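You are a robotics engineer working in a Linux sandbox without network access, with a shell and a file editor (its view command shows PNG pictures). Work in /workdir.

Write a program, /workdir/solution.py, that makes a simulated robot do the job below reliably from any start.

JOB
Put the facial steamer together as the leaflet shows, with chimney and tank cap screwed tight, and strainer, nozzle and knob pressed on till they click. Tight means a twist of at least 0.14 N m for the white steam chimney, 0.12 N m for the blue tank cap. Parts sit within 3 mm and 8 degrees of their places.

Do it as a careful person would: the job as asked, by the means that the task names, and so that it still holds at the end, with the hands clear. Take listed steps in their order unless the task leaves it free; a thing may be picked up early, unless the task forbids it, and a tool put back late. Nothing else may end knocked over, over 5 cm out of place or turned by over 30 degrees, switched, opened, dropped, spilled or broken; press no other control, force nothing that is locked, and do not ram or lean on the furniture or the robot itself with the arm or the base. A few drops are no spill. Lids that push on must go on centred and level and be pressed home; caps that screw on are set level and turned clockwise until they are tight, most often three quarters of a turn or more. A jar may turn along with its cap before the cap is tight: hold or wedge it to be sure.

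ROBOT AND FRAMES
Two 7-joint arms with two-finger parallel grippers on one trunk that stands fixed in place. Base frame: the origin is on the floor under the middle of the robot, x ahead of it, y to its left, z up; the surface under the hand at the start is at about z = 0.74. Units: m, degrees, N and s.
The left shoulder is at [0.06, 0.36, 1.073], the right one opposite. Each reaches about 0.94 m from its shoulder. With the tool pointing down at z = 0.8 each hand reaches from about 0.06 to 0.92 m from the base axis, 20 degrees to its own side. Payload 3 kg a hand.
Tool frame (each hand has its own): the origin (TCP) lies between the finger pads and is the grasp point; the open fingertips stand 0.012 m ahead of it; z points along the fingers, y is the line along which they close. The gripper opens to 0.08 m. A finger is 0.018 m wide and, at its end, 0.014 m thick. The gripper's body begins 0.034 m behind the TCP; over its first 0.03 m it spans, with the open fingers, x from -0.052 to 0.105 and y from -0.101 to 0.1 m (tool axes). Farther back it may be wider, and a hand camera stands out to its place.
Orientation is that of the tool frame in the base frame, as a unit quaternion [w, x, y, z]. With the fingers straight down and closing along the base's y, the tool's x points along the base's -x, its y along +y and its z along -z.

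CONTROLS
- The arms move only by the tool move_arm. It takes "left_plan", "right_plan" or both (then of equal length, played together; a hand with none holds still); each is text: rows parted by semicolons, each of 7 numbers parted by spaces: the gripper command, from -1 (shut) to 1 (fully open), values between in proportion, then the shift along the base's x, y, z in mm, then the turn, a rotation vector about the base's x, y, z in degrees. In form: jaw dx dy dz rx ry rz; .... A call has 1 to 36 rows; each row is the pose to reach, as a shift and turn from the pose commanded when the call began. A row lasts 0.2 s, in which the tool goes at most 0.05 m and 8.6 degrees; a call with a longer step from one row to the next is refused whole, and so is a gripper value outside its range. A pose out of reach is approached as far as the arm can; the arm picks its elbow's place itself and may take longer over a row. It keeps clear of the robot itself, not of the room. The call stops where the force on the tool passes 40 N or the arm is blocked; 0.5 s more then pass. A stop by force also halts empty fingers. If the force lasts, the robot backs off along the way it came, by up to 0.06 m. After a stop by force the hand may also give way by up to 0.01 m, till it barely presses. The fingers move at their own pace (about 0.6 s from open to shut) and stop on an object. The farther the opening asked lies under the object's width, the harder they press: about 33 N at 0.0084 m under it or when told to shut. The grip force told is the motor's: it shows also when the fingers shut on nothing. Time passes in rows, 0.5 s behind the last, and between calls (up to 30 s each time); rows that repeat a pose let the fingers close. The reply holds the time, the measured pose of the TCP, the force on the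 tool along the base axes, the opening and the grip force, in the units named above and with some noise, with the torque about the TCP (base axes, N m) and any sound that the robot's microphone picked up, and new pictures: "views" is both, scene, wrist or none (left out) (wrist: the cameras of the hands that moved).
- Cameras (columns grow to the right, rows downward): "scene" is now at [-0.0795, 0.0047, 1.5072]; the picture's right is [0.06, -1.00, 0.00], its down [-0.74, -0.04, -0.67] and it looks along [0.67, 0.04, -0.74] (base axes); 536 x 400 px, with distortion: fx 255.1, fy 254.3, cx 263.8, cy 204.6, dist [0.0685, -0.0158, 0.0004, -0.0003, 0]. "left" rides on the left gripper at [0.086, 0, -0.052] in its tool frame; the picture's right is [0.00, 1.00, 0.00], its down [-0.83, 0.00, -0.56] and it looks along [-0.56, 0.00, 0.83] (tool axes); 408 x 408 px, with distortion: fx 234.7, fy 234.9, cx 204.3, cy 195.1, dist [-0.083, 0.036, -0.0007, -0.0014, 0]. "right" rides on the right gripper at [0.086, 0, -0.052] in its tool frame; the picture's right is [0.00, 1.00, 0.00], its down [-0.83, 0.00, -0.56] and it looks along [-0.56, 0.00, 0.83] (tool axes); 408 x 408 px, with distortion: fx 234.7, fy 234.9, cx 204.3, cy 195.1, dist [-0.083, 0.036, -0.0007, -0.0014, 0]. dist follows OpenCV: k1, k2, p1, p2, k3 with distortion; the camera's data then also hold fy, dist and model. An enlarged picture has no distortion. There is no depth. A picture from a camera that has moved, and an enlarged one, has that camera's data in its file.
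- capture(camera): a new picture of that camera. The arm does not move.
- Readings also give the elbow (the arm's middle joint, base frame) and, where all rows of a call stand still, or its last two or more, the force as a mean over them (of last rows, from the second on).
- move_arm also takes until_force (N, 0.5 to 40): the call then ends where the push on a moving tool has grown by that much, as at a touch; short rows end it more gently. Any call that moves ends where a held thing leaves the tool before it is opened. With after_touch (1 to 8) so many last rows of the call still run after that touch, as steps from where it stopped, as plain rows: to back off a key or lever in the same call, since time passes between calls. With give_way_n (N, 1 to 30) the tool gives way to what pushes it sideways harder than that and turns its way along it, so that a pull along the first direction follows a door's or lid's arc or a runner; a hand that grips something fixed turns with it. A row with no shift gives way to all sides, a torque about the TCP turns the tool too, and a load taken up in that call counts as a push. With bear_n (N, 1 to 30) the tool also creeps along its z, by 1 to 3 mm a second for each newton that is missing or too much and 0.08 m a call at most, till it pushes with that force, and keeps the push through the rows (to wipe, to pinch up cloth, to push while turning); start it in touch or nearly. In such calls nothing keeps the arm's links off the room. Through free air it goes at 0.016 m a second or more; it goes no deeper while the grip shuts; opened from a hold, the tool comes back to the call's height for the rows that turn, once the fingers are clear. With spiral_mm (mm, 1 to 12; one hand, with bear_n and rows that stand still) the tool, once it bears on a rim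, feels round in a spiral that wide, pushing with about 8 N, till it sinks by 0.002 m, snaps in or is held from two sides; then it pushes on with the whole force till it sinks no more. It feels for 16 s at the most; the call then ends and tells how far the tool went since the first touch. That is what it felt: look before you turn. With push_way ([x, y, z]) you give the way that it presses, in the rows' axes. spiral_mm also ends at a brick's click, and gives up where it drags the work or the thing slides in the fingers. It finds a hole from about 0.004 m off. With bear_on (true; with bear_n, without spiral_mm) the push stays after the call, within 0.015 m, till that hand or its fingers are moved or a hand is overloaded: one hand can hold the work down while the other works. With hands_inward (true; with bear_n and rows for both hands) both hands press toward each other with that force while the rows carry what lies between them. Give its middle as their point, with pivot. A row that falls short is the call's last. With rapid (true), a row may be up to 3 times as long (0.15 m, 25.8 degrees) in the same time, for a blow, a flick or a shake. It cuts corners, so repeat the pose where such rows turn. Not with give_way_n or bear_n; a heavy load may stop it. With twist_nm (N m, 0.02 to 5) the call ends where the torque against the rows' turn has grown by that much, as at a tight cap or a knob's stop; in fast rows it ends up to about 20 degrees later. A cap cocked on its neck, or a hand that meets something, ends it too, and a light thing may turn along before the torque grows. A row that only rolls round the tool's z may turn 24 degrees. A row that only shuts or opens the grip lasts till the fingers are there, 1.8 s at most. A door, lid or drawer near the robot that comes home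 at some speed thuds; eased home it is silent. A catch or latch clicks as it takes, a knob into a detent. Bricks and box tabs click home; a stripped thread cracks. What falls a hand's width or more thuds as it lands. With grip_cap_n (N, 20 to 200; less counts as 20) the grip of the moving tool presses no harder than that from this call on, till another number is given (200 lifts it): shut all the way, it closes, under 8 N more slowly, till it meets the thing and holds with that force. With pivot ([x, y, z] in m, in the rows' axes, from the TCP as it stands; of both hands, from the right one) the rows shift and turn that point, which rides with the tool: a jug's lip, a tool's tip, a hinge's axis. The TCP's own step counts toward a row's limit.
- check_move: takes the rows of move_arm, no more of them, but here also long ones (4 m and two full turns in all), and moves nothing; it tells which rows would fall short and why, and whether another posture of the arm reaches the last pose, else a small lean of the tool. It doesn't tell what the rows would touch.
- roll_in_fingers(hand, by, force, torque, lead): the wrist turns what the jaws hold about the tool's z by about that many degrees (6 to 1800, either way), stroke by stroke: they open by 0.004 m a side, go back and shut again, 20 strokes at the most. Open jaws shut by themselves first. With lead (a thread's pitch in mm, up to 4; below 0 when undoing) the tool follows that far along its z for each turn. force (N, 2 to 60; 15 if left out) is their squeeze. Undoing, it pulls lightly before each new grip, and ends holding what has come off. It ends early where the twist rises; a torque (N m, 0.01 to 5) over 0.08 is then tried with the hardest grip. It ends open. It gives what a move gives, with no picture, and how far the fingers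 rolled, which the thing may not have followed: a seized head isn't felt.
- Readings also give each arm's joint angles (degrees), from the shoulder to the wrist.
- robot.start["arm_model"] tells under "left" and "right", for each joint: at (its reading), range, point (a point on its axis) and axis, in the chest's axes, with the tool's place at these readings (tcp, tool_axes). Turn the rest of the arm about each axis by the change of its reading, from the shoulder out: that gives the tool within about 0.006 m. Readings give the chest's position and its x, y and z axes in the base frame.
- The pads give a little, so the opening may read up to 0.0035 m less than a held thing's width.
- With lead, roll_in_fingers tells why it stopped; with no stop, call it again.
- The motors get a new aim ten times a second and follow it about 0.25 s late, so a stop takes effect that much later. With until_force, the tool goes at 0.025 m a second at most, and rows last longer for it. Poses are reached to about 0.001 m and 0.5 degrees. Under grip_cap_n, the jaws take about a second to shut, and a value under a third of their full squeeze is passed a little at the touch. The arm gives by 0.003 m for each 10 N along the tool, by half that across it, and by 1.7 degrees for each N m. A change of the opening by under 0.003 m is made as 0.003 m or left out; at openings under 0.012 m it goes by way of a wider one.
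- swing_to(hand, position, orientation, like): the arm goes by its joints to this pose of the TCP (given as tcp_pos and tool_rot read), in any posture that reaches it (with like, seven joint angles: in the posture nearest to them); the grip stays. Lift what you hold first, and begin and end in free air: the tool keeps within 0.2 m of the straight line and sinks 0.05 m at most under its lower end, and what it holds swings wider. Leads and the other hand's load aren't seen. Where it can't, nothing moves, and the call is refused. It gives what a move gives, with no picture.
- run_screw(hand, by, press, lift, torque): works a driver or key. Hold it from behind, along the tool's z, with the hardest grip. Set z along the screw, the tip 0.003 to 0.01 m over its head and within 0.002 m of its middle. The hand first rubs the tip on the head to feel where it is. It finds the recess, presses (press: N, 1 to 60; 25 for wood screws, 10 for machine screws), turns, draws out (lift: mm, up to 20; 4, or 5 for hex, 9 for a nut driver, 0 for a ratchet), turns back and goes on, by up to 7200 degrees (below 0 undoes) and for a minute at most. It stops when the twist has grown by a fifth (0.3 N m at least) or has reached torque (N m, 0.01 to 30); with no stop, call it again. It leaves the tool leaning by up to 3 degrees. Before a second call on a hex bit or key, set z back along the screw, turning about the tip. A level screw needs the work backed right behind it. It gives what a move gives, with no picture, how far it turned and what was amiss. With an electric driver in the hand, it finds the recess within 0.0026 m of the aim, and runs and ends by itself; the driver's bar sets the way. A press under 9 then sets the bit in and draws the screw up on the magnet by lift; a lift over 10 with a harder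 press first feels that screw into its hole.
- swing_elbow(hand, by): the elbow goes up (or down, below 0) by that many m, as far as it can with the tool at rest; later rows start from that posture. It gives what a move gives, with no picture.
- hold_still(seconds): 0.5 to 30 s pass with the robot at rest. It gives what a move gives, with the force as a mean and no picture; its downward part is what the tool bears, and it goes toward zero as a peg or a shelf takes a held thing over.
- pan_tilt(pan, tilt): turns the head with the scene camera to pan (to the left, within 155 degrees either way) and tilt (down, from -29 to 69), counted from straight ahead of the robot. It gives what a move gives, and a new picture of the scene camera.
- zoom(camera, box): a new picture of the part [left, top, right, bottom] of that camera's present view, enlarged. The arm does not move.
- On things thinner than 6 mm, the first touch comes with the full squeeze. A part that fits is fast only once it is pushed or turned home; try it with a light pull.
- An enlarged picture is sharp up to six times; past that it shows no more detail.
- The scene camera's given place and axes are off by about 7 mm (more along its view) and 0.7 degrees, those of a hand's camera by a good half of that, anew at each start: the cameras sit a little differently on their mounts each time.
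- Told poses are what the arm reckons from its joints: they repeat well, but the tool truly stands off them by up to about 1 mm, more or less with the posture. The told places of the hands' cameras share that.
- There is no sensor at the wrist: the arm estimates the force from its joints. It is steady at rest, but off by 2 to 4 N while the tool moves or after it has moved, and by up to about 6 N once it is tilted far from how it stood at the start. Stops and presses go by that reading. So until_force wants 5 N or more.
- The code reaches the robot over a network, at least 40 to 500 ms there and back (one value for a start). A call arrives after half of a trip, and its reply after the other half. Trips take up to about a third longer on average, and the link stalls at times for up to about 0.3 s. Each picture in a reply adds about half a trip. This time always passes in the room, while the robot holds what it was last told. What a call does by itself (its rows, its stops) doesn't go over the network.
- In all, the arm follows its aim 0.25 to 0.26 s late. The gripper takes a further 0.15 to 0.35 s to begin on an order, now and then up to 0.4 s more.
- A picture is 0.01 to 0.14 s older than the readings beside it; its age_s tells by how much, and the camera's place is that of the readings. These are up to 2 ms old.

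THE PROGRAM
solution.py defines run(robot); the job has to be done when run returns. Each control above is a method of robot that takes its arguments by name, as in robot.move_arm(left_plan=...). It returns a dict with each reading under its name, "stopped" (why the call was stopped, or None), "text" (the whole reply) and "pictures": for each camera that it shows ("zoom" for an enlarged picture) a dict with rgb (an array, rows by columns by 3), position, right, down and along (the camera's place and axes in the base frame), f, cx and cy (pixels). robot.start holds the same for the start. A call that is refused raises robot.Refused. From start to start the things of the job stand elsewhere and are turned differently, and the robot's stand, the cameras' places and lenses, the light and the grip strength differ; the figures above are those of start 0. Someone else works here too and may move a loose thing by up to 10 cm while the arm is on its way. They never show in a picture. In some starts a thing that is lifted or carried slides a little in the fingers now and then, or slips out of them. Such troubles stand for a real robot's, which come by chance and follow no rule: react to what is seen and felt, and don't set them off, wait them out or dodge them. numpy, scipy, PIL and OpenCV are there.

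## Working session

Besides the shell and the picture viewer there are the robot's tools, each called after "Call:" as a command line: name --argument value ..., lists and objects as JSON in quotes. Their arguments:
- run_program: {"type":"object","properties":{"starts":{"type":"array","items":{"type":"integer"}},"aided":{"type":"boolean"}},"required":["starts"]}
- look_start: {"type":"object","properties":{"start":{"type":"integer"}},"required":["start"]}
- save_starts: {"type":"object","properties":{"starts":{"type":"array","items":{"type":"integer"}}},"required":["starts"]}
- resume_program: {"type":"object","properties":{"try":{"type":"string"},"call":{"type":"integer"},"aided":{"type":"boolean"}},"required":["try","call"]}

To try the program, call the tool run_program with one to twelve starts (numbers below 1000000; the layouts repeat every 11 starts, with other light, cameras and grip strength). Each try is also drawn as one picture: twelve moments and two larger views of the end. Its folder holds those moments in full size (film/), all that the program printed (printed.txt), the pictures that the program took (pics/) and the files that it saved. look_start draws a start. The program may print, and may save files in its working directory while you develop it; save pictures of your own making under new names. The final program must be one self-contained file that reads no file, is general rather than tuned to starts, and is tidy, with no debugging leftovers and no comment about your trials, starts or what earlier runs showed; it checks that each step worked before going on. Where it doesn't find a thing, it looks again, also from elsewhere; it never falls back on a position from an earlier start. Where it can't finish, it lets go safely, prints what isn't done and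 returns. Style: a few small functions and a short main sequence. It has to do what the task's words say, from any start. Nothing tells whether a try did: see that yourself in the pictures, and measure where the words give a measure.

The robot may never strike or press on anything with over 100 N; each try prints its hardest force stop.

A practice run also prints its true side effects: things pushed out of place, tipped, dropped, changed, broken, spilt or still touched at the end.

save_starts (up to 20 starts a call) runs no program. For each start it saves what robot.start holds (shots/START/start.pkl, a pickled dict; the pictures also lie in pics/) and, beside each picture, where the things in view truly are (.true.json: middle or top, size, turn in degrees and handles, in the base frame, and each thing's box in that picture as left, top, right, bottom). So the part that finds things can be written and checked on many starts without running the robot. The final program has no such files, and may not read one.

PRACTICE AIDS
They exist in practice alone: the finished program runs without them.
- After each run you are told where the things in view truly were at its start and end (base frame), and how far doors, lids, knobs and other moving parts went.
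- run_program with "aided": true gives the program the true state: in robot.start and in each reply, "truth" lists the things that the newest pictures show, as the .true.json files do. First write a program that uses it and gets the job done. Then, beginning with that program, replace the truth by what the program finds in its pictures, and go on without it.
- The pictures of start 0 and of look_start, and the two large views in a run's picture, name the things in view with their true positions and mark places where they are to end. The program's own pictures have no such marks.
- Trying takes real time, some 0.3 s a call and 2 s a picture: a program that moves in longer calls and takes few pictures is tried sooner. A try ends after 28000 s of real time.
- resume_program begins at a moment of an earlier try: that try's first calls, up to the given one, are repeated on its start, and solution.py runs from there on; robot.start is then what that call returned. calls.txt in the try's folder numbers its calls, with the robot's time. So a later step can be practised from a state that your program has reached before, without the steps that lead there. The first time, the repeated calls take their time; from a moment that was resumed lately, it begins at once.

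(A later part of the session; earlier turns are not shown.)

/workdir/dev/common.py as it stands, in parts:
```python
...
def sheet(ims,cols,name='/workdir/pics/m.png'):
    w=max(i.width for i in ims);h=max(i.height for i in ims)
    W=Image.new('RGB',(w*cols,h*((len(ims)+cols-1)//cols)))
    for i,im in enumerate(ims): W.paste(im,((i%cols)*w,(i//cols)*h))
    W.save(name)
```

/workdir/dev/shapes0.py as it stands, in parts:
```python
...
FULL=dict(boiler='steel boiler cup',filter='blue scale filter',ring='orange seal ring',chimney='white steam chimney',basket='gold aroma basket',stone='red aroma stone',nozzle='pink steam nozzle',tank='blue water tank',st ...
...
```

```bash
cd /workdir; cat src/a_geometry.py src/b_models.py src/c_vision.py
```

```text
"""Assembles the facial steamer in the order of its leaflet.

Every part is found by matching its outline in the hand cameras' pictures, picked with a grasp that
is planned clear of its neighbours, stood up or handed over where needed, and fitted by feel.
Lengths are in mm, angles in degrees, poses are 4x4 matrices.
"""
from dataclasses import dataclass
from functools import cached_property, lru_cache

import cv2
import numpy as np
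from scipy.spatial.transform import Rotation


# ---------------------------------------------------------------- poses

inverse = np.linalg.inv


def frame(rotation, place=(0, 0, 0)):
    pose = np.eye(4)
    pose[:3, :3], pose[:3, 3] = rotation, place
    return pose


def shift(x, y, z):
    return frame(np.eye(3), (x, y, z))


def turn(x=0, y=0, z=0):
    return frame(cv2.Rodrigues(np.radians([x, y, z], dtype=float))[0])


def nudge(step):
    """The pose for three shifts and a rotation vector."""
    return shift(*step[:3]) @ turn(*step[3:6])


def carry(pose, points):
    """Points taken through a pose, or through each of a stack of poses."""
    return points @ np.swapaxes(pose[..., :3, :3], -1, -2) + pose[..., None, :3, 3]


def length(vectors):
    return np.sqrt(np.einsum("...i,...i", vectors, vectors))


def unit(vectors):
    return vectors / (length(vectors)[..., None] + 1e-9)


def tilt_of(pose):
    """Angle between a pose's z axis and the vertical."""
    return np.degrees(np.arccos(np.clip(pose[..., 2, 2], -1, 1)))


def bearing(vector):
    return np.degrees(np.arctan2(vector[1], vector[0]))


DOWN = turn(y=180)


# ---------------------------------------------------------------- shapes

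class Piece:
    """A profile of (radius, height) points swept round a rectangle, or round a point."""

    def __init__(self, profile, at=(0, 0, 0), core=(0, 0), hollow=False):
        self.profile = np.array(profile, float)
        self.at, self.core, self.hollow = np.array(at, float), np.array(core, float), hollow

    @cached_property
    def field(self):
        """Signed distances from the profile on a grid: the grid, its origin and its cell size."""
        low, high = self.profile.min(0) - 12, self.profile.max(0) + 12
        cell = max(high - low) / 240
        grid = np.stack(np.meshgrid(*(np.arange(a, b, cell) for a, b in zip(low, high)), indexing="ij"), -1)
        outline = np.where(self.profile * (1, 0) + (0, 1) == 0, -1e3, self.profile)
        gap, inside = np.full(grid.shape[:2], np.inf), np.zeros(grid.shape[:2], bool)
        for a, b in zip(outline, np.roll(outline, -1, 0)):
            along = np.clip((grid - a) @ (b - a) / ((b - a) @ (b - a) + 1e-9), 0, 1)
            gap = np.minimum(gap, length(grid - a - along[..., None] * (b - a)))
            if a[1] != b[1]:
                crossing = a[0] + (grid[..., 1] - a[1]) * (b[0] - a[0]) / (b[1] - a[1])
                inside ^= ((a[1] > grid[..., 1]) != (b[1] > grid[..., 1])) & (grid[..., 0] < crossing)
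        return np.where(inside, -gap, gap).astype(np.float32), low, cell

    def distance(self, points):
        grid, low, cell = self.field
        x, y = (np.maximum(abs(points[..., i] - self.at[i]) - self.core[i], 0) for i in (0, 1))
        row, column = (np.hypot(x, y) - low[0]) / cell, (points[..., 2] - self.at[2] - low[1]) / cell
        i, j = np.minimum(row, len(grid) - 1), np.clip(column, 0, grid.shape[1] - 1)
        return grid[(i + .5).astype(int), (j + .5).astype(int)] + cell * np.hypot(row - i, column - j)

    def loop(self, radius, height, spacing):
        """Points and directions along the line that one profile point sweeps."""
        count = 4 * int(np.ceil(np.pi * radius / 2 / spacing))
        angle = (np.arange(count) + .5) * 2 * np.pi / count
        outward = np.c_[np.cos(angle), np.sin(angle)]
        places, normals = [np.sign(outward) * self.core + radius * outward], [outward]
        for normal in np.array([(1, 0), (0, 1), (-1, 0), (0, -1)]):
            half = self.core @ abs(normal[::-1])
            steps = np.arange(spacing / 2 - half, half, spacing)[:, None]
            places.append(normal * (self.core + radius) + steps * normal[::-1])
            normals.append(normal + 0 * steps)
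        places, normals = np.vstack(places), np.vstack(normals)
        level = np.zeros(len(places))
        return np.c_[places, level + height] + self.at, np.c_[-normals[:, 1], normals[:, 0], level]

    def limbs(self, eye, spacing):
        """Points and directions along the lines where the curved walls turn away from the eye."""
        corners = {(x * self.core[0], y * self.core[1]) for x in (-1, 1) for y in (-1, 1)}
        for (r0, z0), (r1, z1) in zip(self.profile, self.profile[1:]):
            if z1 - z0 < max(2, spacing / 2) or self.hollow:
                continue
            for corner in corners:
                seen = eye - self.at - (*corner, 0)
                cosine = (r0 + (r1 - r0) / (z1 - z0) * (seen[2] - z0)) / (np.hypot(*seen[:2]) + 1e-9)
                for side in (-1, 1) if abs(cosine) < 1 else ():
                    angle = np.arctan2(seen[1], seen[0]) + side * np.arccos(cosine)
                    outward = np.array([np.cos(angle), np.sin(angle)])
                    if min(outward * corner) >= 0:
                        a, b = np.r_[corner + r0 * outward, z0], np.r_[corner + r1 * outward, z1]
                        count = int(np.ceil(length(b - a) / spacing))
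                        steps = (np.arange(count)[:, None] + .5) / count
                        yield a + steps * (b - a) + self.at, unit(b - a) + 0 * steps

    def edges(self, eye, spacing):
        sides = unit(np.diff(self.profile, axis=0, prepend=self.profile[-1:], append=self.profile[:1]))
        sharp = (sides[:-1] * sides[1:]).sum(1) < .9
        loops = [self.loop(r, z, spacing) for r, z in self.profile[sharp] if r > 0]
        return loops + list(self.limbs(eye, spacing))


class Solid:
    """Pieces joined, with the hollow ones cut out."""

    def __init__(self, *pieces):
        self.pieces = pieces
        full = [p for p in pieces if not p.hollow]
        self.low = np.min([p.at + np.r_[-p.core - p.profile[:, 0].max(), p.profile[:, 1].min()] for p in full], 0)
        self.high = np.max([p.at + np.r_[p.core + p.profile[:, 0].max(), p.profile[:, 1].max()] for p in full], 0)
        self.middle, self.reach = (self.low + self.high) / 2, length(self.high - self.low) / 2

    def distance(self, points):
        gap = np.inf
        for piece in self.pieces:
            gap = np.maximum(gap, -piece.distance(points)) if piece.hollow else np.minimum(gap, piece.distance(points))
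        return gap

    def hides(self, points, eye, margin=-.3):
        """For each point, whether this solid stands between it and the eye."""
        way = unit(eye - points)
        faces = (np.array([self.low - 2, self.high + 2])[:, None] - points) / (way + 1e-9)
        enter, leave = np.maximum(faces.min(0).max(1), .8), faces.max(0).min(1)
        hidden = enter < leave
        if hidden.any():
            steps = np.arange(0, (leave - enter)[hidden].max(), 1.6)
            rays = points[hidden, None] + (enter[hidden, None] + steps)[..., None] * way[hidden, None]
            hidden[hidden] = self.distance(rays).min(1) < margin
        return hidden

    def edges(self, eye, spacing):
        """Points, directions and weights along the edges that the eye sees; outlines weigh most."""
        points, ways = map(np.vstack, zip(*(line for piece in self.pieces for line in piece.edges(eye, spacing))))
        seen = (abs(self.distance(points)) < .6) & ~self.hides(points, eye)
        points, ways = points[seen], ways[seen]
        outline = self.distance(points + 2.5 * unit(points - eye)) > -.25
        return points, ways, np.where(outline, 1, .4)


def box(x, y, z, corner=.5):
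    """A block that spans the given ranges."""
    core = (x[1] - x[0]) / 2 - corner, (y[1] - y[0]) / 2 - corner
    return Piece([(0, z[0]), (corner, z[0]), (corner, z[1]), (0, z[1])], (np.mean(x), np.mean(y), 0), core)


def pocket(x, y, radius, depth, chamfer=1.2, top=0, core=0):
    profile = [(0, -depth), (radius, -depth), (radius, top - chamfer), (radius + chamfer, top),
               (radius + chamfer, top + 3), (0, top + 3)]
    return Piece(profile, (x, y, 0), (core, core), hollow=True)


def turned(*profile):
    return Solid(Piece(profile))


# ---------------------------------------------------------------- the steamer

# The base's frame lies in the middle of its top face, x away from its label.
WELL, SQUARE, PIN, BIG_POCKET, SMALL_POCKET = (16, 47), (26, -58), (-43, -68), (-41, -12), (-43, 73)
BASE = Solid(Piece([(0, -45), (28, -45), (28, -.6), (0, 0)], core=(41.8, 76.6)),
             Piece([(0, -1), (26.8, -1), (26.8, 11.2), (26, 12), (0, 12)], (*WELL, 0)),
             Piece([(0, -1), (3, -1), (3, 7.6), (2, 8.6), (0, 8.6)], (*PIN, 0)),
             pocket(*WELL, 22.55, 28, top=12), pocket(*SQUARE, 1, 19, chamfer=1.8, core=24.5),
             pocket(*BIG_POCKET, 16.6, 15), pocket(*SMALL_POCKET, 12.55, 16))


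# ---------------------------------------------------------------- fitting outlines to pictures

class View:
    """A picture, with the pose of its camera and the things that may hide others in it."""

    def __init__(self, picture, mount_error=np.eye(4), screens=()):
        self.rgb, self.focal = picture["rgb"], picture["f"]
        self.centre = np.array([picture["cx"], picture["cy"]])
        axes = np.c_[picture["right"], picture["down"], picture["along"]]
        self.told = frame(axes, np.array(picture["position"]) * 1000)
        self.camera, self.screens = self.told @ mount_error, list(screens)

    def smooth(self):
        return cv2.GaussianBlur(self.rgb.astype(np.float32), (0, 0), .8)

    def pixels(self, points, pose=np.eye(4)):
        """Where points of a thing at that pose show in the picture."""
        seen = carry(inverse(self.camera) @ pose, points)
        return seen[..., :2] / np.maximum(seen[..., 2:], 1) * self.focal + self.centre

    def shows(self, pixels, border=3):
        return ((pixels > border) & (pixels < np.array(self.rgb.shape[1::-1]) - 1 - border)).all(-1)

    def scale(self, place):
        """Pixels to a millimetre at that place."""
        return self.focal / max((place - self.camera[:3, 3]) @ self.camera[:3, 2], 1)

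    def edges(self, solid, pose, others=()):
        """The solid's edge points that this picture shows, with their normals in it and weights."""
        eye = self.camera[:3, 3]
        spacing = max(6 / self.scale(carry(pose, solid.middle)[0]), solid.reach / 25)
        points, ways, weights = solid.edges(carry(inverse(pose), eye)[0], spacing)
        pixels = self.pixels(points, pose)
        seen = self.shows(pixels)
        for other, place in [*self.screens, *others]:
            back = inverse(place)
            seen[seen] = ~other.hides(carry(back @ pose, points[seen]), carry(back, eye)[0], .3)
        along = unit(self.pixels(points + .1 * ways, pose) - pixels)
        return points[seen], along[seen, ::-1] * (1, -1), weights[seen]


def steps_across(image, pixels, normals, reach):
    """Offsets and strengths (0 to 1) of the colour steps along each point's normal."""
    offsets = np.arange(-reach - 2, reach + 3)
    line = pixels[:, None] + offsets[:, None] * normals[:, None]
    spots = [(line + side * normals[:, None, ::-1] * (1, -1)).astype(np.float32) for side in (-2, 0, 2)]
    colour = sum(cv2.remap(image, spot, None, cv2.INTER_LINEAR, borderMode=cv2.BORDER_REPLICATE) for spot in spots) / 3
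    step = length(colour[:, 2:] - colour[:, :-2])
    before, here, after = step[:, :-2], step[:, 1:-1], step[:, 2:]
    peak = (here >= before) & (here > after)
    exact = offsets[2:-2] + peak * .5 * (before - after) / np.minimum(before - 2 * here + after, -1e-6)
    faint = 3 + .03 * colour[:, 2:-2].mean(-1)
    return exact, peak * here ** 2 / (here ** 2 + faint ** 2)


def fit(solid, views, pose_in, spread, blurs, others=()):
    """The parameters, about zero within their spread, that lay the solid's edges on the pictures'.

    pose_in(parameters, view) is the solid's pose; each blur is the slack (mm) of one round.
    Also returns the share of its edges that was found in the last round.
    """
    values, prior, share = np.zeros(len(spread)), np.diag(1 / np.square(spread, dtype=float)), 0
    images = [view.smooth() for view in views]
    for blur in blurs:
        sights = []
        for view, image in zip(views, images):
            pose = pose_in(values, view)
            points, normals, weights = view.edges(solid, pose, others)
            if len(points) > 5:
                pixels = view.pixels(points, pose)
                slack = max(blur * view.scale(carry(pose, solid.middle)[0]), .8)
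                probes = np.array([pose_in(values + .01 * probe, view) for probe in np.eye(len(values))])
                slopes = ((view.pixels(points, probes) - pixels) * normals).sum(-1).T / .01
                sights.append((slopes, weights, slack, *steps_across(image, pixels, normals, int(3 * slack))))
        step = np.zeros(len(values))
        for _ in range(4):
            matrix, pull, found, total = prior.copy(), -prior @ values, 0, 1e-9
            for slopes, weights, slack, offsets, strengths in sights:
                belief = strengths * np.exp(-.5 * ((offsets - (slopes @ step)[:, None]) / slack) ** 2)
                trust = weights / (belief.sum(1) + .25) / slack ** 2
                matrix += slopes.T @ (slopes * (trust * belief.sum(1))[:, None])
                pull += slopes.T @ (trust * (belief * offsets).sum(1))
                found, total = found + weights @ belief.max(1), total + weights.sum()
            step, share = np.linalg.solve(matrix, pull), found / total
        values += step
    return values, share
```

```bash
cd /workdir; cat dev/common.py dev/cal2.py dev/shapes0.py lib0.py
```

```text
import os
os.environ['OPENBLAS_NUM_THREADS']='1'
import pickle,sys,time,glob
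from PIL import Image,ImageDraw
for _f in sorted(glob.glob('/workdir/src/[a-z]_*.py')): exec(compile(open(_f).read(),_f,'exec'))
from shapes0 import FULL,SHORT
np.set_printoptions(suppress=True,linewidth=200,precision=2)
def overlay(view,items,size=408,others=()):
    k=size/view.rgb.shape[0]
    im=Image.fromarray(view.rgb).resize((int(view.rgb.shape[1]*k),size),Image.BICUBIC);d=ImageDraw.Draw(im)
    for solid,pose in items:
        P,n,w=view.edges(solid,pose,others)
        for (u,v),a in zip((view.pixels(P,pose)+.5)*k-.5,w): d.rectangle((round(u),round(v),round(u)+(size>500),round(v)+(size>500)),fill=(255,0,0) if a>.5 else (0,255,255))
    return im
def sheet(ims,cols,name='/workdir/pics/m.png'):
    w=max(i.width for i in ims);h=max(i.height for i in ims)
    W=Image.new('RGB',(w*cols,h*((len(ims)+cols-1)//cols)))
    for i,im in enumerate(ims): W.paste(im,((i%cols)*w,(i//cols)*h))
    W.save(name)
from common import *
out={}
for s in range(11):
    d=pickle.load(open(f'../runs/006_start{s}/log.pkl','rb'))
    b=[t for t in d['start']['truth'] if t['name']=='steamer base'][0]['centre'];B=shift(b[0]*1000,b[1]*1000,793)
    out[s]={}
    for side in('left','right'):
        V=[View(l['pic']) for l in d['log'] if l['tag']=='base' and l['side']==side]
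        t0=time.time()
        x,sh=fit(BASE,V,lambda x,v:v.told@inverse(nudge(x[4:]))@inverse(v.told)@B@nudge([*x[:3],0,0,x[3]]),[5,5,5,2,5,5,5,.5,.5,.5],(6,4,3,2,1.5,1,.7,.5,.5))
        out[s][side]=nudge(x[4:]);out[s]['base'+side]=B@nudge([*x[:3],0,0,x[3]])
        res=[]
        for v in V:
            v.camera=v.told@out[s][side]
            y,sh2=fit(BASE,[v],lambda y,v:out[s]['base'+side]@nudge([*y[:3],0,0,y[3]]),[3,3,3,1],(1,.6,.4));res.append(y[:3])
        print(s,side,x,round(sh,2),'%.1fs'%(time.time()-t0),np.abs(res).max(0))
pickle.dump(out,open('cal.pkl','wb'))
sheet([overlay(v,[(BASE,out[s]['baseright'])],612) for v in V[1:4]],3)
PROF=dict(
boiler=[(0,0),(21,0),(22,1),(22,48),(21,49),(19.3,49),(18.4,48),(18.4,3),(0,3)],
filter=[(0,0),(16.6,0),(17.6,1),(17.6,30.5),(6.7,30.5),(6.7,61),(5.7,62),(0,62)],
ring=[(22.3,0),(27,0),(27,7.3),(26.3,8),(23.2,8),(22.3,7.1)],
chimney=[(27.5,0),(30.8,0),(30.8,32),(21,55),(21,87),(17.7,87),(17.7,94),(16.9,95),(15.6,95),(14.6,94),(14.6,55),(27.5,30)],
basket=[(0,0),(13.2,0),(14.2,1),(14.2,17),(17.5,17),(17.5,26),(16.6,27),(11.8,27),(10.6,25.8),(10.6,3),(0,3)],
stone=[(0,0),(8.2,0),(10,1.8),(10,32),(8,34),(0,34)],
nozzle=[(18.2,0),(25.8,0),(25.8,10),(21.7,10),(21.7,35),(20.7,36),(0,36),(0,33),(18.2,33)],
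strainer=[(6.7,0),(9.3,0),(10.3,1),(10.3,26),(13.3,26),(13.3,33),(12.3,34),(8.7,34),(6.7,32)],
cap=[(14.3,0),(17.8,0),(17.8,26),(16.8,27),(0,27),(0,24),(14.3,24)],
knob=[(3.2,0),(13.8,0),(13.8,16),(12.8,17),(0,17),(0,10),(3.2,10)],
cup=[(0,0),(15,0),(16,1),(16,39.2),(15.2,40),(13.8,40),(13,39.2),(13,3),(0,3)],
vial=[(0,0),(11,0),(12,1),(12,36.5),(8.1,40),(8.1,55),(7.2,56),(0,56)],
hood=[(22.3,0),(25,0),(25,22),(52,69),(52,82),(49,82),(49,69.5),(22.3,23)])
FULL=dict(boiler='steel boiler cup',filter='blue scale filter',ring='orange seal ring',chimney='white steam chimney',basket='gold aroma basket',stone='red aroma stone',nozzle='pink steam nozzle',tank='blue water tank',strainer='grey tank strainer',cap='blue tank cap',knob='black steam knob',cup='yellow measuring cup',vial='rose oil vial',hood='flared face hood')
SHORT={v:k for k,v in FULL.items()}
import numpy as np, cv2, pickle
from scipy.spatial.transform import Rotation as Rot
DOWN=np.diag([-1.,1,-1])
def rz(d): return Rot.from_euler('z',d,degrees=True).as_matrix()
def ry(d): return Rot.from_euler('y',d,degrees=True).as_matrix()
def rx(d): return Rot.from_euler('x',d,degrees=True).as_matrix()
def q2R(q): return Rot.from_quat([q[1],q[2],q[3],q[0]]).as_matrix()
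class Arm:
    def __init__(s,robot,side):
        s.r=robot;s.side=side;st=robot.start
        s.p=np.array(st[side+'_tcp_pos']);s.R=q2R(st[side+'_tool_rot']);s.jaw=1.;s.last=st
    def go(s,p=None,R=None,jaw=None,step=.045,turn=8.,hold=0,**kw):
        p=s.p if p is None else np.array(p,float);R=s.R if R is None else R
        if jaw is not None: s.jaw=jaw
        while True:
            d=p-s.p;w=Rot.from_matrix(R@s.R.T).as_rotvec(degrees=True)
            n=max(1,int(np.ceil(max(np.linalg.norm(d)/step,np.linalg.norm(w)/turn))))
            k=min(n,36-hold)
            fr=[(i+1)/n for i in range(k)]+[k/n]*hold
            rows=';'.join('%.4f '%s.jaw+' '.join('%.3f'%v for v in (*(d*f*1000),*(w*f))) for f in fr)
            r=s.r.move_arm(**{s.side+'_plan':rows},**kw);s.last=r
            if r['stopped']:
                print('STOP',r['stopped']);s.sync();return r
            s.p=s.p+d*k/n;s.R=Rot.from_rotvec(w*k/n,degrees=True).as_matrix()@s.R
            if np.linalg.norm(s.p-r[s.side+'_tcp_pos'])>.003 or 'short' in r['text']:
                print('SHORT',s.p,r[s.side+'_tcp_pos'],r['text'][:200]);s.sync();return r
            if k==n: return r
    def sync(s):
        s.p=np.array(s.last[s.side+'_tcp_pos']);s.R=q2R(s.last[s.side+'_tool_rot'])
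CAMP=np.array([.086,0,-.052]);CAMA=np.array([-.5622,0,.827])
def view_pose(target,dist,R):
    return np.array(target)-R@(CAMP+CAMA*dist)
LOG=[]
def proj(pic,P):
    d=np.atleast_2d(P)-pic['position']
    x=d@pic['right']/(d@pic['along']);y=d@pic['down']/(d@pic['along'])
    if 'dist' in pic:
        k=pic['dist'];r2=x*x+y*y;g=1+k[0]*r2+k[1]*r2*r2;x,y=x*g,y*g
    return np.c_[pic['cx']+pic['f']*x,pic['cy']+pic['f']*y]
def shot(robot,arm,target,mag,tag,**extra):
    st=robot.start['pictures'][arm.side];p0=np.array(robot.start[arm.side+'_tcp_pos']);R0=q2R(robot.start[arm.side+'_tool_rot'])
    M=arm.R@R0.T
    pic=dict(st,position=arm.p+M@(st['position']-p0),right=M@st['right'],down=M@st['down'],along=M@st['along'])
    u,v=proj(pic,target)[0];h=204/mag
    u=np.clip(u,h,408-h);v=np.clip(v,h,408-h)
    r=robot.zoom(camera=arm.side,box=[int(round(a)) for a in(u-h,v-h,u+h,v+h)])
    LOG.append(dict(tag=tag,side=arm.side,pic=r['pictures']['zoom'],reading={k:v for k,v in r.items() if k!='pictures'},last={k:v for k,v in arm.last.items() if k!='pictures'},p=arm.p.copy(),R=arm.R.copy(),**extra))
    return r
def dump(robot): pickle.dump(dict(start=robot.start,log=LOG),open('log.pkl','wb'))
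```

View /workdir/start0/pics/000_scene.png

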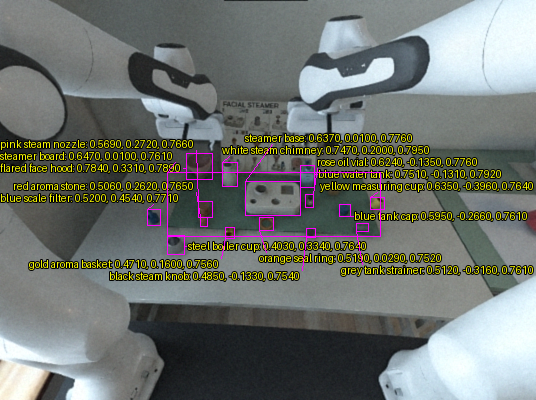

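```bash
cd /workdir; cat solution.py; ls pics runs runs/007_start5 start0/pics; nproc; free -m; python3 -c "import numpy,scipy,cv2,sys;print(numpy.__version__,scipy.__version__,cv2.__version__,sys.version)"
```

```text
import numpy as np, cv2, pickle
from scipy.spatial.transform import Rotation as Rot
DOWN=np.diag([-1.,1,-1])
def rz(d): return Rot.from_euler('z',d,degrees=True).as_matrix()
def ry(d): return Rot.from_euler('y',d,degrees=True).as_matrix()
def rx(d): return Rot.from_euler('x',d,degrees=True).as_matrix()
def q2R(q): return Rot.from_quat([q[1],q[2],q[3],q[0]]).as_matrix()
class Arm:
    def __init__(s,robot,side):
        s.r=robot;s.side=side;st=robot.start
        s.p=np.array(st[side+'_tcp_pos']);s.R=q2R(st[side+'_tool_rot']);s.jaw=1.;s.last=st
    def go(s,p=None,R=None,jaw=None,step=.045,turn=8.,hold=0,**kw):
        p=s.p if p is None else np.array(p,float);R=s.R if R is None else R
        if jaw is not None: s.jaw=jaw
        while True:
            d=p-s.p;w=Rot.from_matrix(R@s.R.T).as_rotvec(degrees=True)
            n=max(1,int(np.ceil(max(np.linalg.norm(d)/step,np.linalg.norm(w)/turn))))
            k=min(n,36-hold)
            fr=[(i+1)/n for i in range(k)]+[k/n]*hold
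            rows=';'.join('%.4f '%s.jaw+' '.join('%.3f'%v for v in (*(d*f*1000),*(w*f))) for f in fr)
            r=s.r.move_arm(**{s.side+'_plan':rows},**kw);s.last=r
            if r['stopped']:
                print('STOP',r['stopped']);s.sync();return r
            s.p=s.p+d*k/n;s.R=Rot.from_rotvec(w*k/n,degrees=True).as_matrix()@s.R
            if np.linalg.norm(s.p-r[s.side+'_tcp_pos'])>.003 or 'short' in r['text']:
                print('SHORT',s.p,r[s.side+'_tcp_pos'],r['text'][:200]);s.sync();return r
            if k==n: return r
    def sync(s):
        s.p=np.array(s.last[s.side+'_tcp_pos']);s.R=q2R(s.last[s.side+'_tool_rot'])
CAMP=np.array([.086,0,-.052]);CAMA=np.array([-.5622,0,.827])
def view_pose(target,dist,R):
    return np.array(target)-R@(CAMP+CAMA*dist)
LOG=[]
def proj(pic,P):
    d=np.atleast_2d(P)-pic['position']
    x=d@pic['right']/(d@pic['along']);y=d@pic['down']/(d@pic['along'])
    if 'dist' in pic:
        k=pic['dist'];r2=x*x+y*y;g=1+k[0]*r2+k[1]*r2*r2;x,y=x*g,y*g
    return np.c_[pic['cx']+pic['f']*x,pic['cy']+pic['f']*y]
def shot(robot,arm,target,mag,tag,**extra):
    st=robot.start['pictures'][arm.side];p0=np.array(robot.start[arm.side+'_tcp_pos']);R0=q2R(robot.start[arm.side+'_tool_rot'])
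    M=arm.R@R0.T
    pic=dict(st,position=arm.p+M@(st['position']-p0),right=M@st['right'],down=M@st['down'],along=M@st['along'])
    u,v=proj(pic,target)[0];h=204/mag
    u=np.clip(u,h,408-h);v=np.clip(v,h,408-h)
    r=robot.zoom(camera=arm.side,box=[int(round(a)) for a in(u-h,v-h,u+h,v+h)])
    LOG.append(dict(tag=tag,side=arm.side,pic=r['pictures']['zoom'],reading={k:v for k,v in r.items() if k!='pictures'},last={k:v for k,v in arm.last.items() if k!='pictures'},p=arm.p.copy(),R=arm.R.copy(),**extra))
    return r
def dump(robot): pickle.dump(dict(start=robot.start,log=LOG),open('log.pkl','wb'))
import sys
def run(robot):
    sys.stdout=open('out.txt','w')
    L=Arm(robot,'left');Rr=Arm(robot,'right')
    T={t['name']:t for t in robot.start['truth']}
    b=np.array(T['steamer base']['centre']);b[2]=.791
    L.go([.45,.45,1.05]);Rr.go([.45,-.45,1.05])
    for R in (DOWN,rz(-90)@DOWN):
        for n,o,m in (('well',[.0175,.049,.005],3.6),('cup',[-.041,-.012,0],5.5),('vial',[-.043,.073,0],6),('square',[.026,-.058,0],3.4),('pin',[-.043,-.066,.003],6)):
            L.go(view_pose(b+o,.16,R),R,hold=2);shot(robot,L,b+o,m,'feature',name=n)
    R=ry(-30)@DOWN
    L.go([.5,.2,.95],R)
    for n,o,m in (('well',[.0175,.049,.005],5),('pin',[-.043,-.066,.003],6)):
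        L.go(view_pose(b+o,.22,R),R,hold=2);shot(robot,L,b+o,m,'feature',name=n)
    L.go([.6,.3,1.05],rz(-25)@ry(-15)@DOWN,hold=1);shot(robot,L,[.95,.16,.87],1.0,'leaflet')
    L.go([.6,.05,1.05],rz(15)@ry(-15)@DOWN,hold=1);shot(robot,L,[.95,.16,.87],1.0,'leaflet')
    # gripper outline
    P=np.array([.5,.12,1.0])
    Rv=rz(90)@ry(-56)@DOWN
    for yaw in (0,-90):
        L.go(P,rz(yaw)@DOWN,jaw=.25,hold=3)
        Rr.go(view_pose(P+[0,0,.05],.36,Rv),Rv,hold=2)
        shot(robot,Rr,P+[0,0,.05],1.6,'grip',holder=(L.p.copy(),L.R.copy()))
        shot(robot,Rr,P+[0,0,.015],5,'grip',holder=(L.p.copy(),L.R.copy()))
    Rr.go([.45,-.4,1.05],DOWN)
    for name,dz in (('orange seal ring',-.0055),('yellow measuring cup',.002),('blue tank cap',0)):
        t=T[name];c=np.array(t['centre']);top=t['foot_top_z'][1];size=max(t['size'])
        A,O,sg=(L,Rr,1) if 'ring' in name else (Rr,L,-1)
        O.go([.45,-.4*sg,1.05],DOWN)
        R=DOWN if 'cap' not in name else rz(60)@DOWN
        A.go([c[0],c[1],1.0],R)
        g=np.array([c[0],c[1],top-dz]);w=t['size'][0]+.015
        A.go(g+[0,0,.04],R,jaw=min(1,w/.04-1))
        r=A.go(g,step=.02,hold=2)
        off=A.R.T@(c-g)
        if 'ring' in name:
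            for wd in (.053,.051,.049,.047,.045):
                A.go(jaw=.06/.04-1,hold=2);r=A.go(jaw=wd/.04-1,hold=4);r=robot.hold_still(seconds=1)
                print('ring',wd,r['left_width'],r['left_grip_force'],r['left_force'])
                shot(robot,A,c,2.8,'ringgrip',name=name)
        else: r=A.go(jaw=-1,hold=4)
        print(name,'width',r[A.side+'_width'],'force',r[A.side+'_grip_force'],r[A.side+'_force'])
        r=A.go([g[0],g[1],1.0]);print(r['text'])
        shot(robot,A,A.p+A.R@off,min(6,408*.11/235/size/1.3),'own',name=name,t=t,off=off)
        Rh=rz(-90*sg)@DOWN;P=np.array([.5,0,1.0])
        r=robot.swing_to(hand=A.side,position=list(P-Rh@off),orientation=list(Rot.from_matrix(Rh).as_quat()[[3,0,1,2]]));print('SWING',r['text']);A.last=r;A.sync()
        A.go(P-Rh@off,Rh,hold=1)
        Rv=rz(90*sg)@ry(-56)@DOWN;d=.21
        O.go(view_pose(P,d,Rv),Rv,hold=2)
        shot(robot,O,P,min(6,408*d/235/size/1.25),'side',name=name,t=t,holder=(A.p.copy(),A.R.copy()),off=off)
        R2=rx(-55*sg)@Rh
        A.go(P-R2@off,R2,hold=2)
        shot(robot,O,P,min(6,408*d/235/size/1.4),'below',name=name,t=t,holder=(A.p.copy(),A.R.copy()),off=off)
        A.go(P-Rh@off,Rh)
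        O.go([.45,-.4*sg,1.05],DOWN)
        A.go([g[0],g[1],1.0],R);A.go(g+[0,0,.02]);r=A.go(g+[0,0,.0005],step=.01)
        A.go(jaw=min(1,w/.04-1),hold=3);A.go([g[0],g[1],1.0]);A.go(jaw=1)
    for R,p in ((rz(90)@ry(-90)@DOWN,[.55,0,1.0]),(rz(200)@DOWN,[.55,-.3,1.0]),(rz(-80)@DOWN,[.55,-.3,1.0])):
        try:
            r=robot.swing_to(hand='right',position=p,orientation=list(Rot.from_matrix(R).as_quat()[[3,0,1,2]]));print('SWING',r['text'])
        except robot.Refused as e: print('REFUSED',e)
    r=robot.check_move(right_plan='1 400 0 0 0 0 0');print(r)
    dump(robot);sys.stdout.flush()
pics:
all_scene.png
m.png
m0.png
m1.png
m2.png

runs:
002_start0
003_start0
004_start0
005_start0
005_start2
005_start4
006_start0
006_start1
006_start10
006_start2
006_start3
006_start4
006_start5
006_start6
006_start7
006_start8
006_start9
007_start5

runs/007_start5:
calls.txt
film
film.png
log.pkl
out.txt
pics
printed.txt
solution.py

start0/pics:
000_left.json
000_left.png
000_right.json
000_right.png
000_scene.json
000_scene.png
2
               total        used        free      shared  buff/cache   available
Mem:            3984         344        3240          13         622        3639
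Swap:              0           0           0
2.3.5 1.16.1 4.12.0 3.13.15 (main, Aug  5 2026, 12:25:43) [GCC 15.3.0]
```

```bash
cd /workdir/dev; cat > t.py <<'E'
from common import *
d=pickle.load(open('../runs/007_start5/log.pkl','rb'))
print([(l['tag'],l.get('name')) for l in d['log']])
ims=[Image.fromarray(l['pic']['rgb']).rotate(180).resize((612,612),Image.BICUBIC) for l in d['log'] if l['tag']=='leaflet']
sheet(ims,2)
for t in d['start']['truth']: print(t)
E
python3 t.py; ls ../runs/002_start0/pics ../runs/003_start0/pics
```

```text
[('feature', 'well'), ('feature', 'cup'), ('feature', 'vial'), ('feature', 'square'), ('feature', 'pin'), ('feature', 'well'), ('feature', 'cup'), ('feature', 'vial'), ('feature', 'square'), ('feature', 'pin'), ('feature', 'well'), ('feature', 'pin'), ('leaflet', None), ('leaflet', None), ('grip', None), ('grip', None), ('grip', None), ('grip', None), ('ringgrip', 'orange seal ring'), ('ringgrip', 'orange seal ring'), ('ringgrip', 'orange seal ring'), ('ringgrip', 'orange seal ring'), ('ringgrip', 'orange seal ring'), ('own', 'orange seal ring'), ('side', 'orange seal ring'), ('below', 'orange seal ring'), ('ringgrip', 'yellow measuring cup'), ('ringgrip', 'yellow measuring cup'), ('ringgrip', 'yellow measuring cup'), ('ringgrip', 'yellow measuring cup'), ('ringgrip', 'yellow measuring cup'), ('own', 'yellow measuring cup'), ('side', 'yellow measuring cup'), ('below', 'yellow measuring cup'), ('own', 'blue tank cap'), ('side', 'blue tank cap'), ('below', 'blue tank cap')]
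{'name': 'steel boiler cup', 'centre': [0.553, 0.041, 0.772], 'size': [0.044, 0.044, 0.049], 'yaw': 11.0, 'tilt': 0, 'foot_top_z': [0.748, 0.797]}
{'name': 'blue scale filter', 'centre': [0.763, 0.423, 0.779], 'size': [0.036, 0.036, 0.062], 'yaw': 71.0, 'tilt': 0, 'foot_top_z': [0.748, 0.81]}
{'name': 'orange seal ring', 'centre': [0.571, 0.539, 0.752], 'size': [0.054, 0.054, 0.008], 'yaw': 160.0, 'tilt': 0, 'foot_top_z': [0.748, 0.756]}
{'name': 'gold aroma basket', 'centre': [0.772, 0.331, 0.761], 'size': [0.035, 0.035, 0.027], 'yaw': 177.0, 'tilt': 0, 'foot_top_z': [0.748, 0.775]}
{'name': 'red aroma stone', 'centre': [0.929, 0.446, 0.757], 'size': [0.02, 0.02, 0.034], 'yaw': -32.0, 'tilt': 0, 'foot_top_z': [0.74, 0.774]}
{'name': 'flared face hood', 'centre': [0.736, 0.519, 0.789], 'size': [0.104, 0.104, 0.082], 'yaw': 85.0, 'tilt': 0, 'foot_top_z': [0.748, 0.83]}
{'name': 'blue water tank', 'centre': [0.826, -0.171, 0.792], 'size': [0.05, 0.05, 0.089], 'yaw': 107.0, 'tilt': 0, 'foot_top_z': [0.748, 0.837]}
{'name': 'yellow measuring cup', 'centre': [0.578, -0.111, 0.768], 'size': [0.032, 0.032, 0.04], 'yaw': -113.0, 'tilt': 0, 'foot_top_z': [0.748, 0.788]}
{'name': 'rose oil vial', 'centre': [0.652, 0.025, 0.776], 'size': [0.024, 0.024, 0.056], 'yaw': -60.0, 'tilt': 0, 'foot_top_z': [0.748, 0.804]}
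{'name': 'white steam chimney', 'centre': [0.666, 0.332, 0.775], 'size': [0.062, 0.062, 0.095], 'yaw': -2.0, 'tilt': 100, 'foot_top_z': [0.736, 0.814]}
{'name': 'pink steam nozzle', 'centre': [0.564, 0.259, 0.766], 'size': [0.052, 0.052, 0.036], 'yaw': 161.0, 'tilt': 0, 'foot_top_z': [0.748, 0.784]}
{'name': 'grey tank strainer', 'centre': [0.64, -0.221, 0.76], 'size': [0.027, 0.027, 0.034], 'yaw': -171.0, 'tilt': 84, 'foot_top_z': [0.745, 0.776]}
{'name': 'blue tank cap', 'centre': [0.656, -0.276, 0.753], 'size': [0.036, 0.036, 0.027], 'yaw': -66.0, 'tilt': 0, 'foot_top_z': [0.74, 0.767]}
{'name': 'black steam knob', 'centre': [0.787, 0.282, 0.756], 'size': [0.028, 0.028, 0.017], 'yaw': 106.0, 'tilt': 0, 'foot_top_z': [0.748, 0.765]}
{'name': 'steamer base', 'centre': [0.687, 0.16, 0.776], 'size': [0.209, 0.14, 0.057], 'yaw': -90.0, 'tilt': 0, 'foot_top_z': [0.748, 0.805]}
{'name': 'steamer board', 'centre': [0.697, 0.16, 0.761], 'size': [0.78, 0.31, 0.042], 'yaw': -90.0, 'tilt': 0, 'foot_top_z': [0.74, 0.782]}
../runs/002_start0/pics:
000_left.json
000_left.png
000_right.json
000_right.png
000_scene.json
000_scene.png
001_zoom.json
001_zoom.png
002_zoom.json
002_zoom.png
003_zoom.json
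003_zoom.png
004_zoom.json
004_zoom.png
005_zoom.json
005_zoom.png
006_zoom.json
006_zoom.png

../runs/003_start0/pics:
000_left.json
000_left.png
000_right.json
000_right.png
000_scene.json
000_scene.png
002_right.json
002_right.png
002_scene.json
002_scene.png
003_zoom.json
003_zoom.png
005_zoom.json
005_zoom.png
```

View /workdir/pics/m.png

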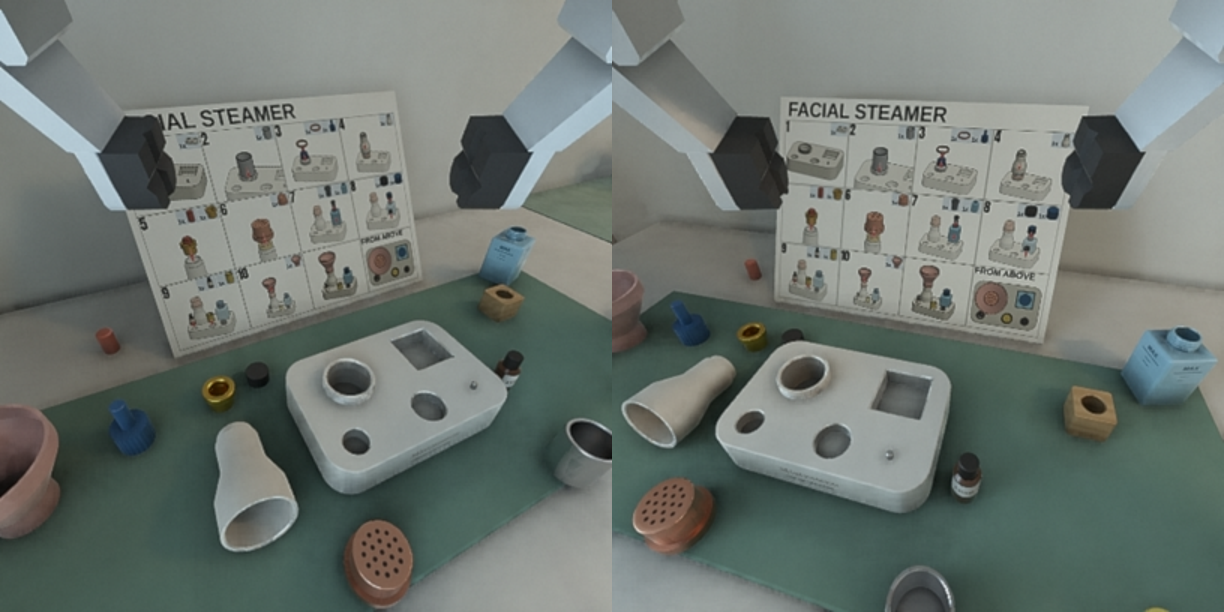

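```bash
cd /workdir/dev; cat > t.py <<'E'
from common import *
fs=sorted(glob.glob('../runs/002_start0/pics/*zoom.png'))+sorted(glob.glob('../runs/003_start0/pics/*zoom.png'))
sheet([Image.open(f) for f in fs],4)
print([Image.open(f).size for f in fs])
E
python3 t.py
```

```text
[(536, 396), (536, 396), (408, 408), (408, 408), (408, 408), (408, 408), (408, 408), (536, 396)]
```

View /workdir/pics/m.png

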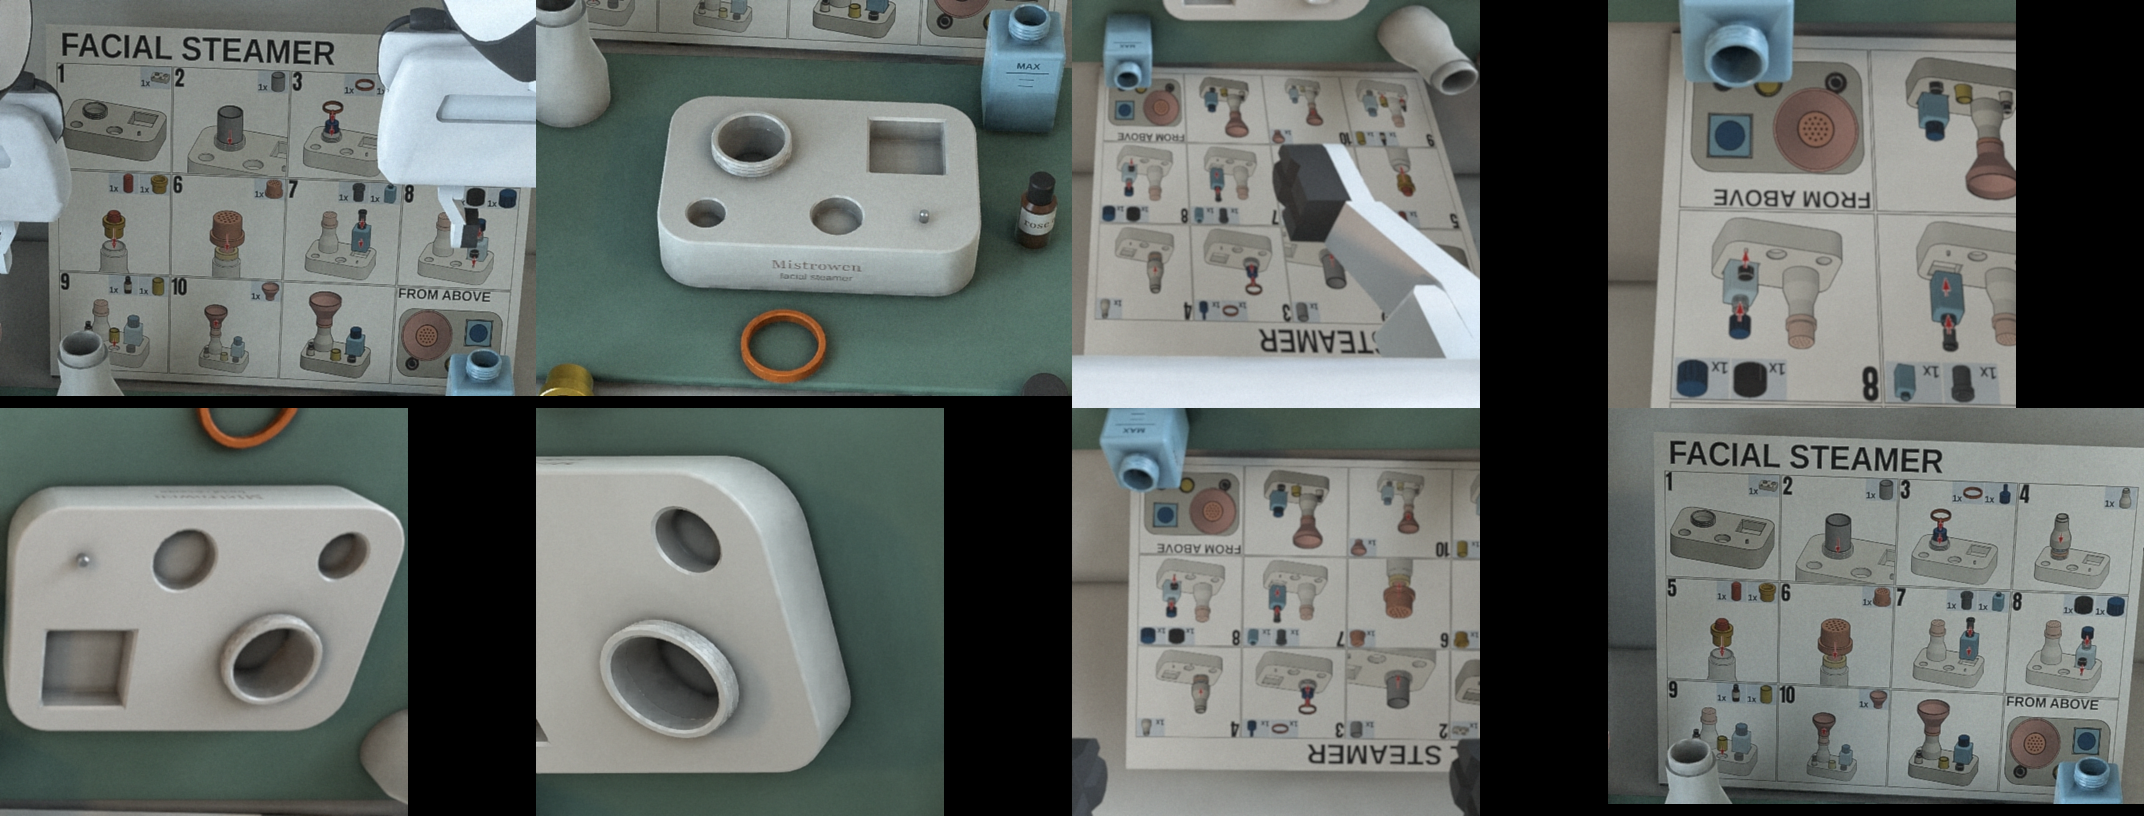

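```bash
cd /workdir/dev; cat > lay.py <<'E'
from common import *
names=list(FULL)
print('   base    '+' '.join('%-13s'%n[:8] for n in names))
for s in range(11):
    st=pickle.load(open(f'../runs/006_start{s}/log.pkl','rb'))['start']
    T={t['name']:t for t in st['truth']}
    b=np.array(T['steamer base']['centre'])*1000
    row='%2d %3d,%-4d'%(s,b[0],b[1])
    for n in names:
        t=T.get(FULL[n])
        row+=' %-13s'%('?' if t is None else '%d,%d%s'%(t['centre'][0]*1000,t['centre'][1]*1000,'/%d'%t['tilt'] if t['tilt'] else ''))
    print(row)
print(st['arm_model']['left'])
E
python3 lay.py
```

```text
   base    boiler        filter        ring          chimney       basket        stone         nozzle        tank          strainer      cap           knob          cup           vial          hood         
 0 637,10   403,334       520,454       519,29        747,200       471,160/79    506,262       569,272       751,-131      512,-316/84   595,-266      485,-133/28   635,-396/19   624,-135      784,331      
 1 637,10   600,248       561,422/15    483,350/13    732,163/100   760,54        470,160/90    507,253       517,40        628,-373/81   520,-94       510,-365      708,-453      504,-245      718,288      
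 2 637,60   591,323       502,499       589,494       488,45/92     354,301       713,495       419,146       504,-63       734,-320/82   595,-97       742,15        778,-152      539,-295      885,426/69   
 3 637,-40  749,14        499,124       515,241       867,249/100   595,274       740,175       644,140       678,-463      777,-414/84   482,-238/20   445,11        658,-357      781,-105      707,324      
 4 687,10   543,261       556,190       586,416/11    748,257/100   632,165       652,311       686,440       702,-162      713,-436      451,-119      635,-379      504,20/90     851,-267      918,327      
 5 687,160  553,41        763,423       571,539       666,332/100   772,331       929,446       564,259       826,-171      640,-221/84   656,-276      787,282       578,-111      652,25        736,519      
 6 687,10   568,192       677,156       666,321       834,412/108   544,40        788,75        521,275/11    547,-320      694,-170/84   795,-50       715,-388/26   870,-286/17   475,-110      541,414/11   
 7 637,-90  480,276/19    658,352       514,73        634,224/100   766,16        519,141       651,112       760,-63       746,-382/84   672,-494/16   735,-296      590,-266      587,-524      795,222      
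 8 687,110  680,257       498,171/90    529,247/12    697,464/100   822,155       570,478       429,272       579,-245      833,-87/84    717,-278      843,-254      569,-159      576,-7        851,447      
 9 687,160  530,309/19    648,430       546,493       755,334/100   672,360       705,572       816,167       650,-245/12   796,78/84     795,-145      812,-236/32   565,-159      664,0         817,502      
10 637,10   590,223       409,78        598,458       747,200       462,296/79    668,284       580,361       779,-249      895,-291/84   876,-394      564,-215      476,-168/19   623,-260      880,341/68   
{'at': [5.81, 9.76, 2.45, 113.83, -0.7, 56.43, 8.51], 'range': [[-164.0, 164.0], [-99.0, 99.0], [-164.0, 164.0], [6.0, 174.0], [-164.0, 164.0], [-33.0, 179.0], [-209.0, 119.0]], 'point': [[0.06, 0.36, 0.0], [0.06, 0.36, 0.0], [0.1133, 0.3546, 0.3114], [0.1937, 0.3428, 0.2975], [0.5554, 0.2895, 0.1538], [0.5554, 0.2895, 0.1538], [0.6424, 0.2766, 0.0468]], 'axis': [[0.0, 0.0, -1.0], [0.1013, 0.9949, 0.0], [-0.1686, 0.0172, -0.9855], [0.1431, 0.9897, -0.0072], [-0.824, 0.1232, 0.553], [0.1498, 0.9887, 0.0029], [-0.0004, -0.0029, 1.0]], 'slides': [False, False, False, False, False, False, False], 'tcp': [0.6425, 0.2769, -0.0532], 'tool_axes': [[-1.0, 0.0018, -0.0004], [0.0018, 1.0, 0.0029], [0.0004, 0.0029, -1.0]]}
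```

```bash
cd /workdir/dev; cat > t.py <<'E'
from common import *
d=pickle.load(open('../runs/007_start5/log.pkl','rb'))
ims=[Image.fromarray(l['pic']['rgb']).rotate(180) for l in d['log'] if l['tag'] in('ringgrip','own') and 'ring' in l['name']]
ims=[ims[0],ims[4],ims[5]]+[Image.fromarray(l['pic']['rgb']).rotate(180) for l in d['log'] if l['tag']=='grip'][1:]
sheet(ims,3)
E
python3 t.py; grep -a "^ring\|^orange" ../runs/007_start5/out.txt; sed -n 1,1p ../runs/007_start5/calls.txt
```

```text
ring 0.053 0.0531 0.4 [0.1, -1.4, 0.7]
ring 0.051 0.0503 1.2 [-0.1, -1.4, 1.4]
ring 0.049 0.049 2.2 [-0.1, -1.2, 1.4]
ring 0.047 0.047 0.8 [-0.7, -1.8, 2.8]
ring 0.045 0.0447 1.0 [0.0, -0.8, -0.2]
orange seal ring width 0.0447 force 1.0 [0.0, -0.8, -0.2]
ring 0.053 0.0525 0.2 [0.0, -1.5, 0.3]
ring 0.051 0.0505 0.0 [0.0, -1.5, 0.2]
ring 0.049 0.0495 0.0 [-0.1, -1.3, 0.3]
ring 0.047 0.0475 0.1 [-0.1, -1.3, 0.2]
ring 0.045 0.0445 0.0 [-0.1, -1.3, 0.2]
1 1.6 s move_arm
```

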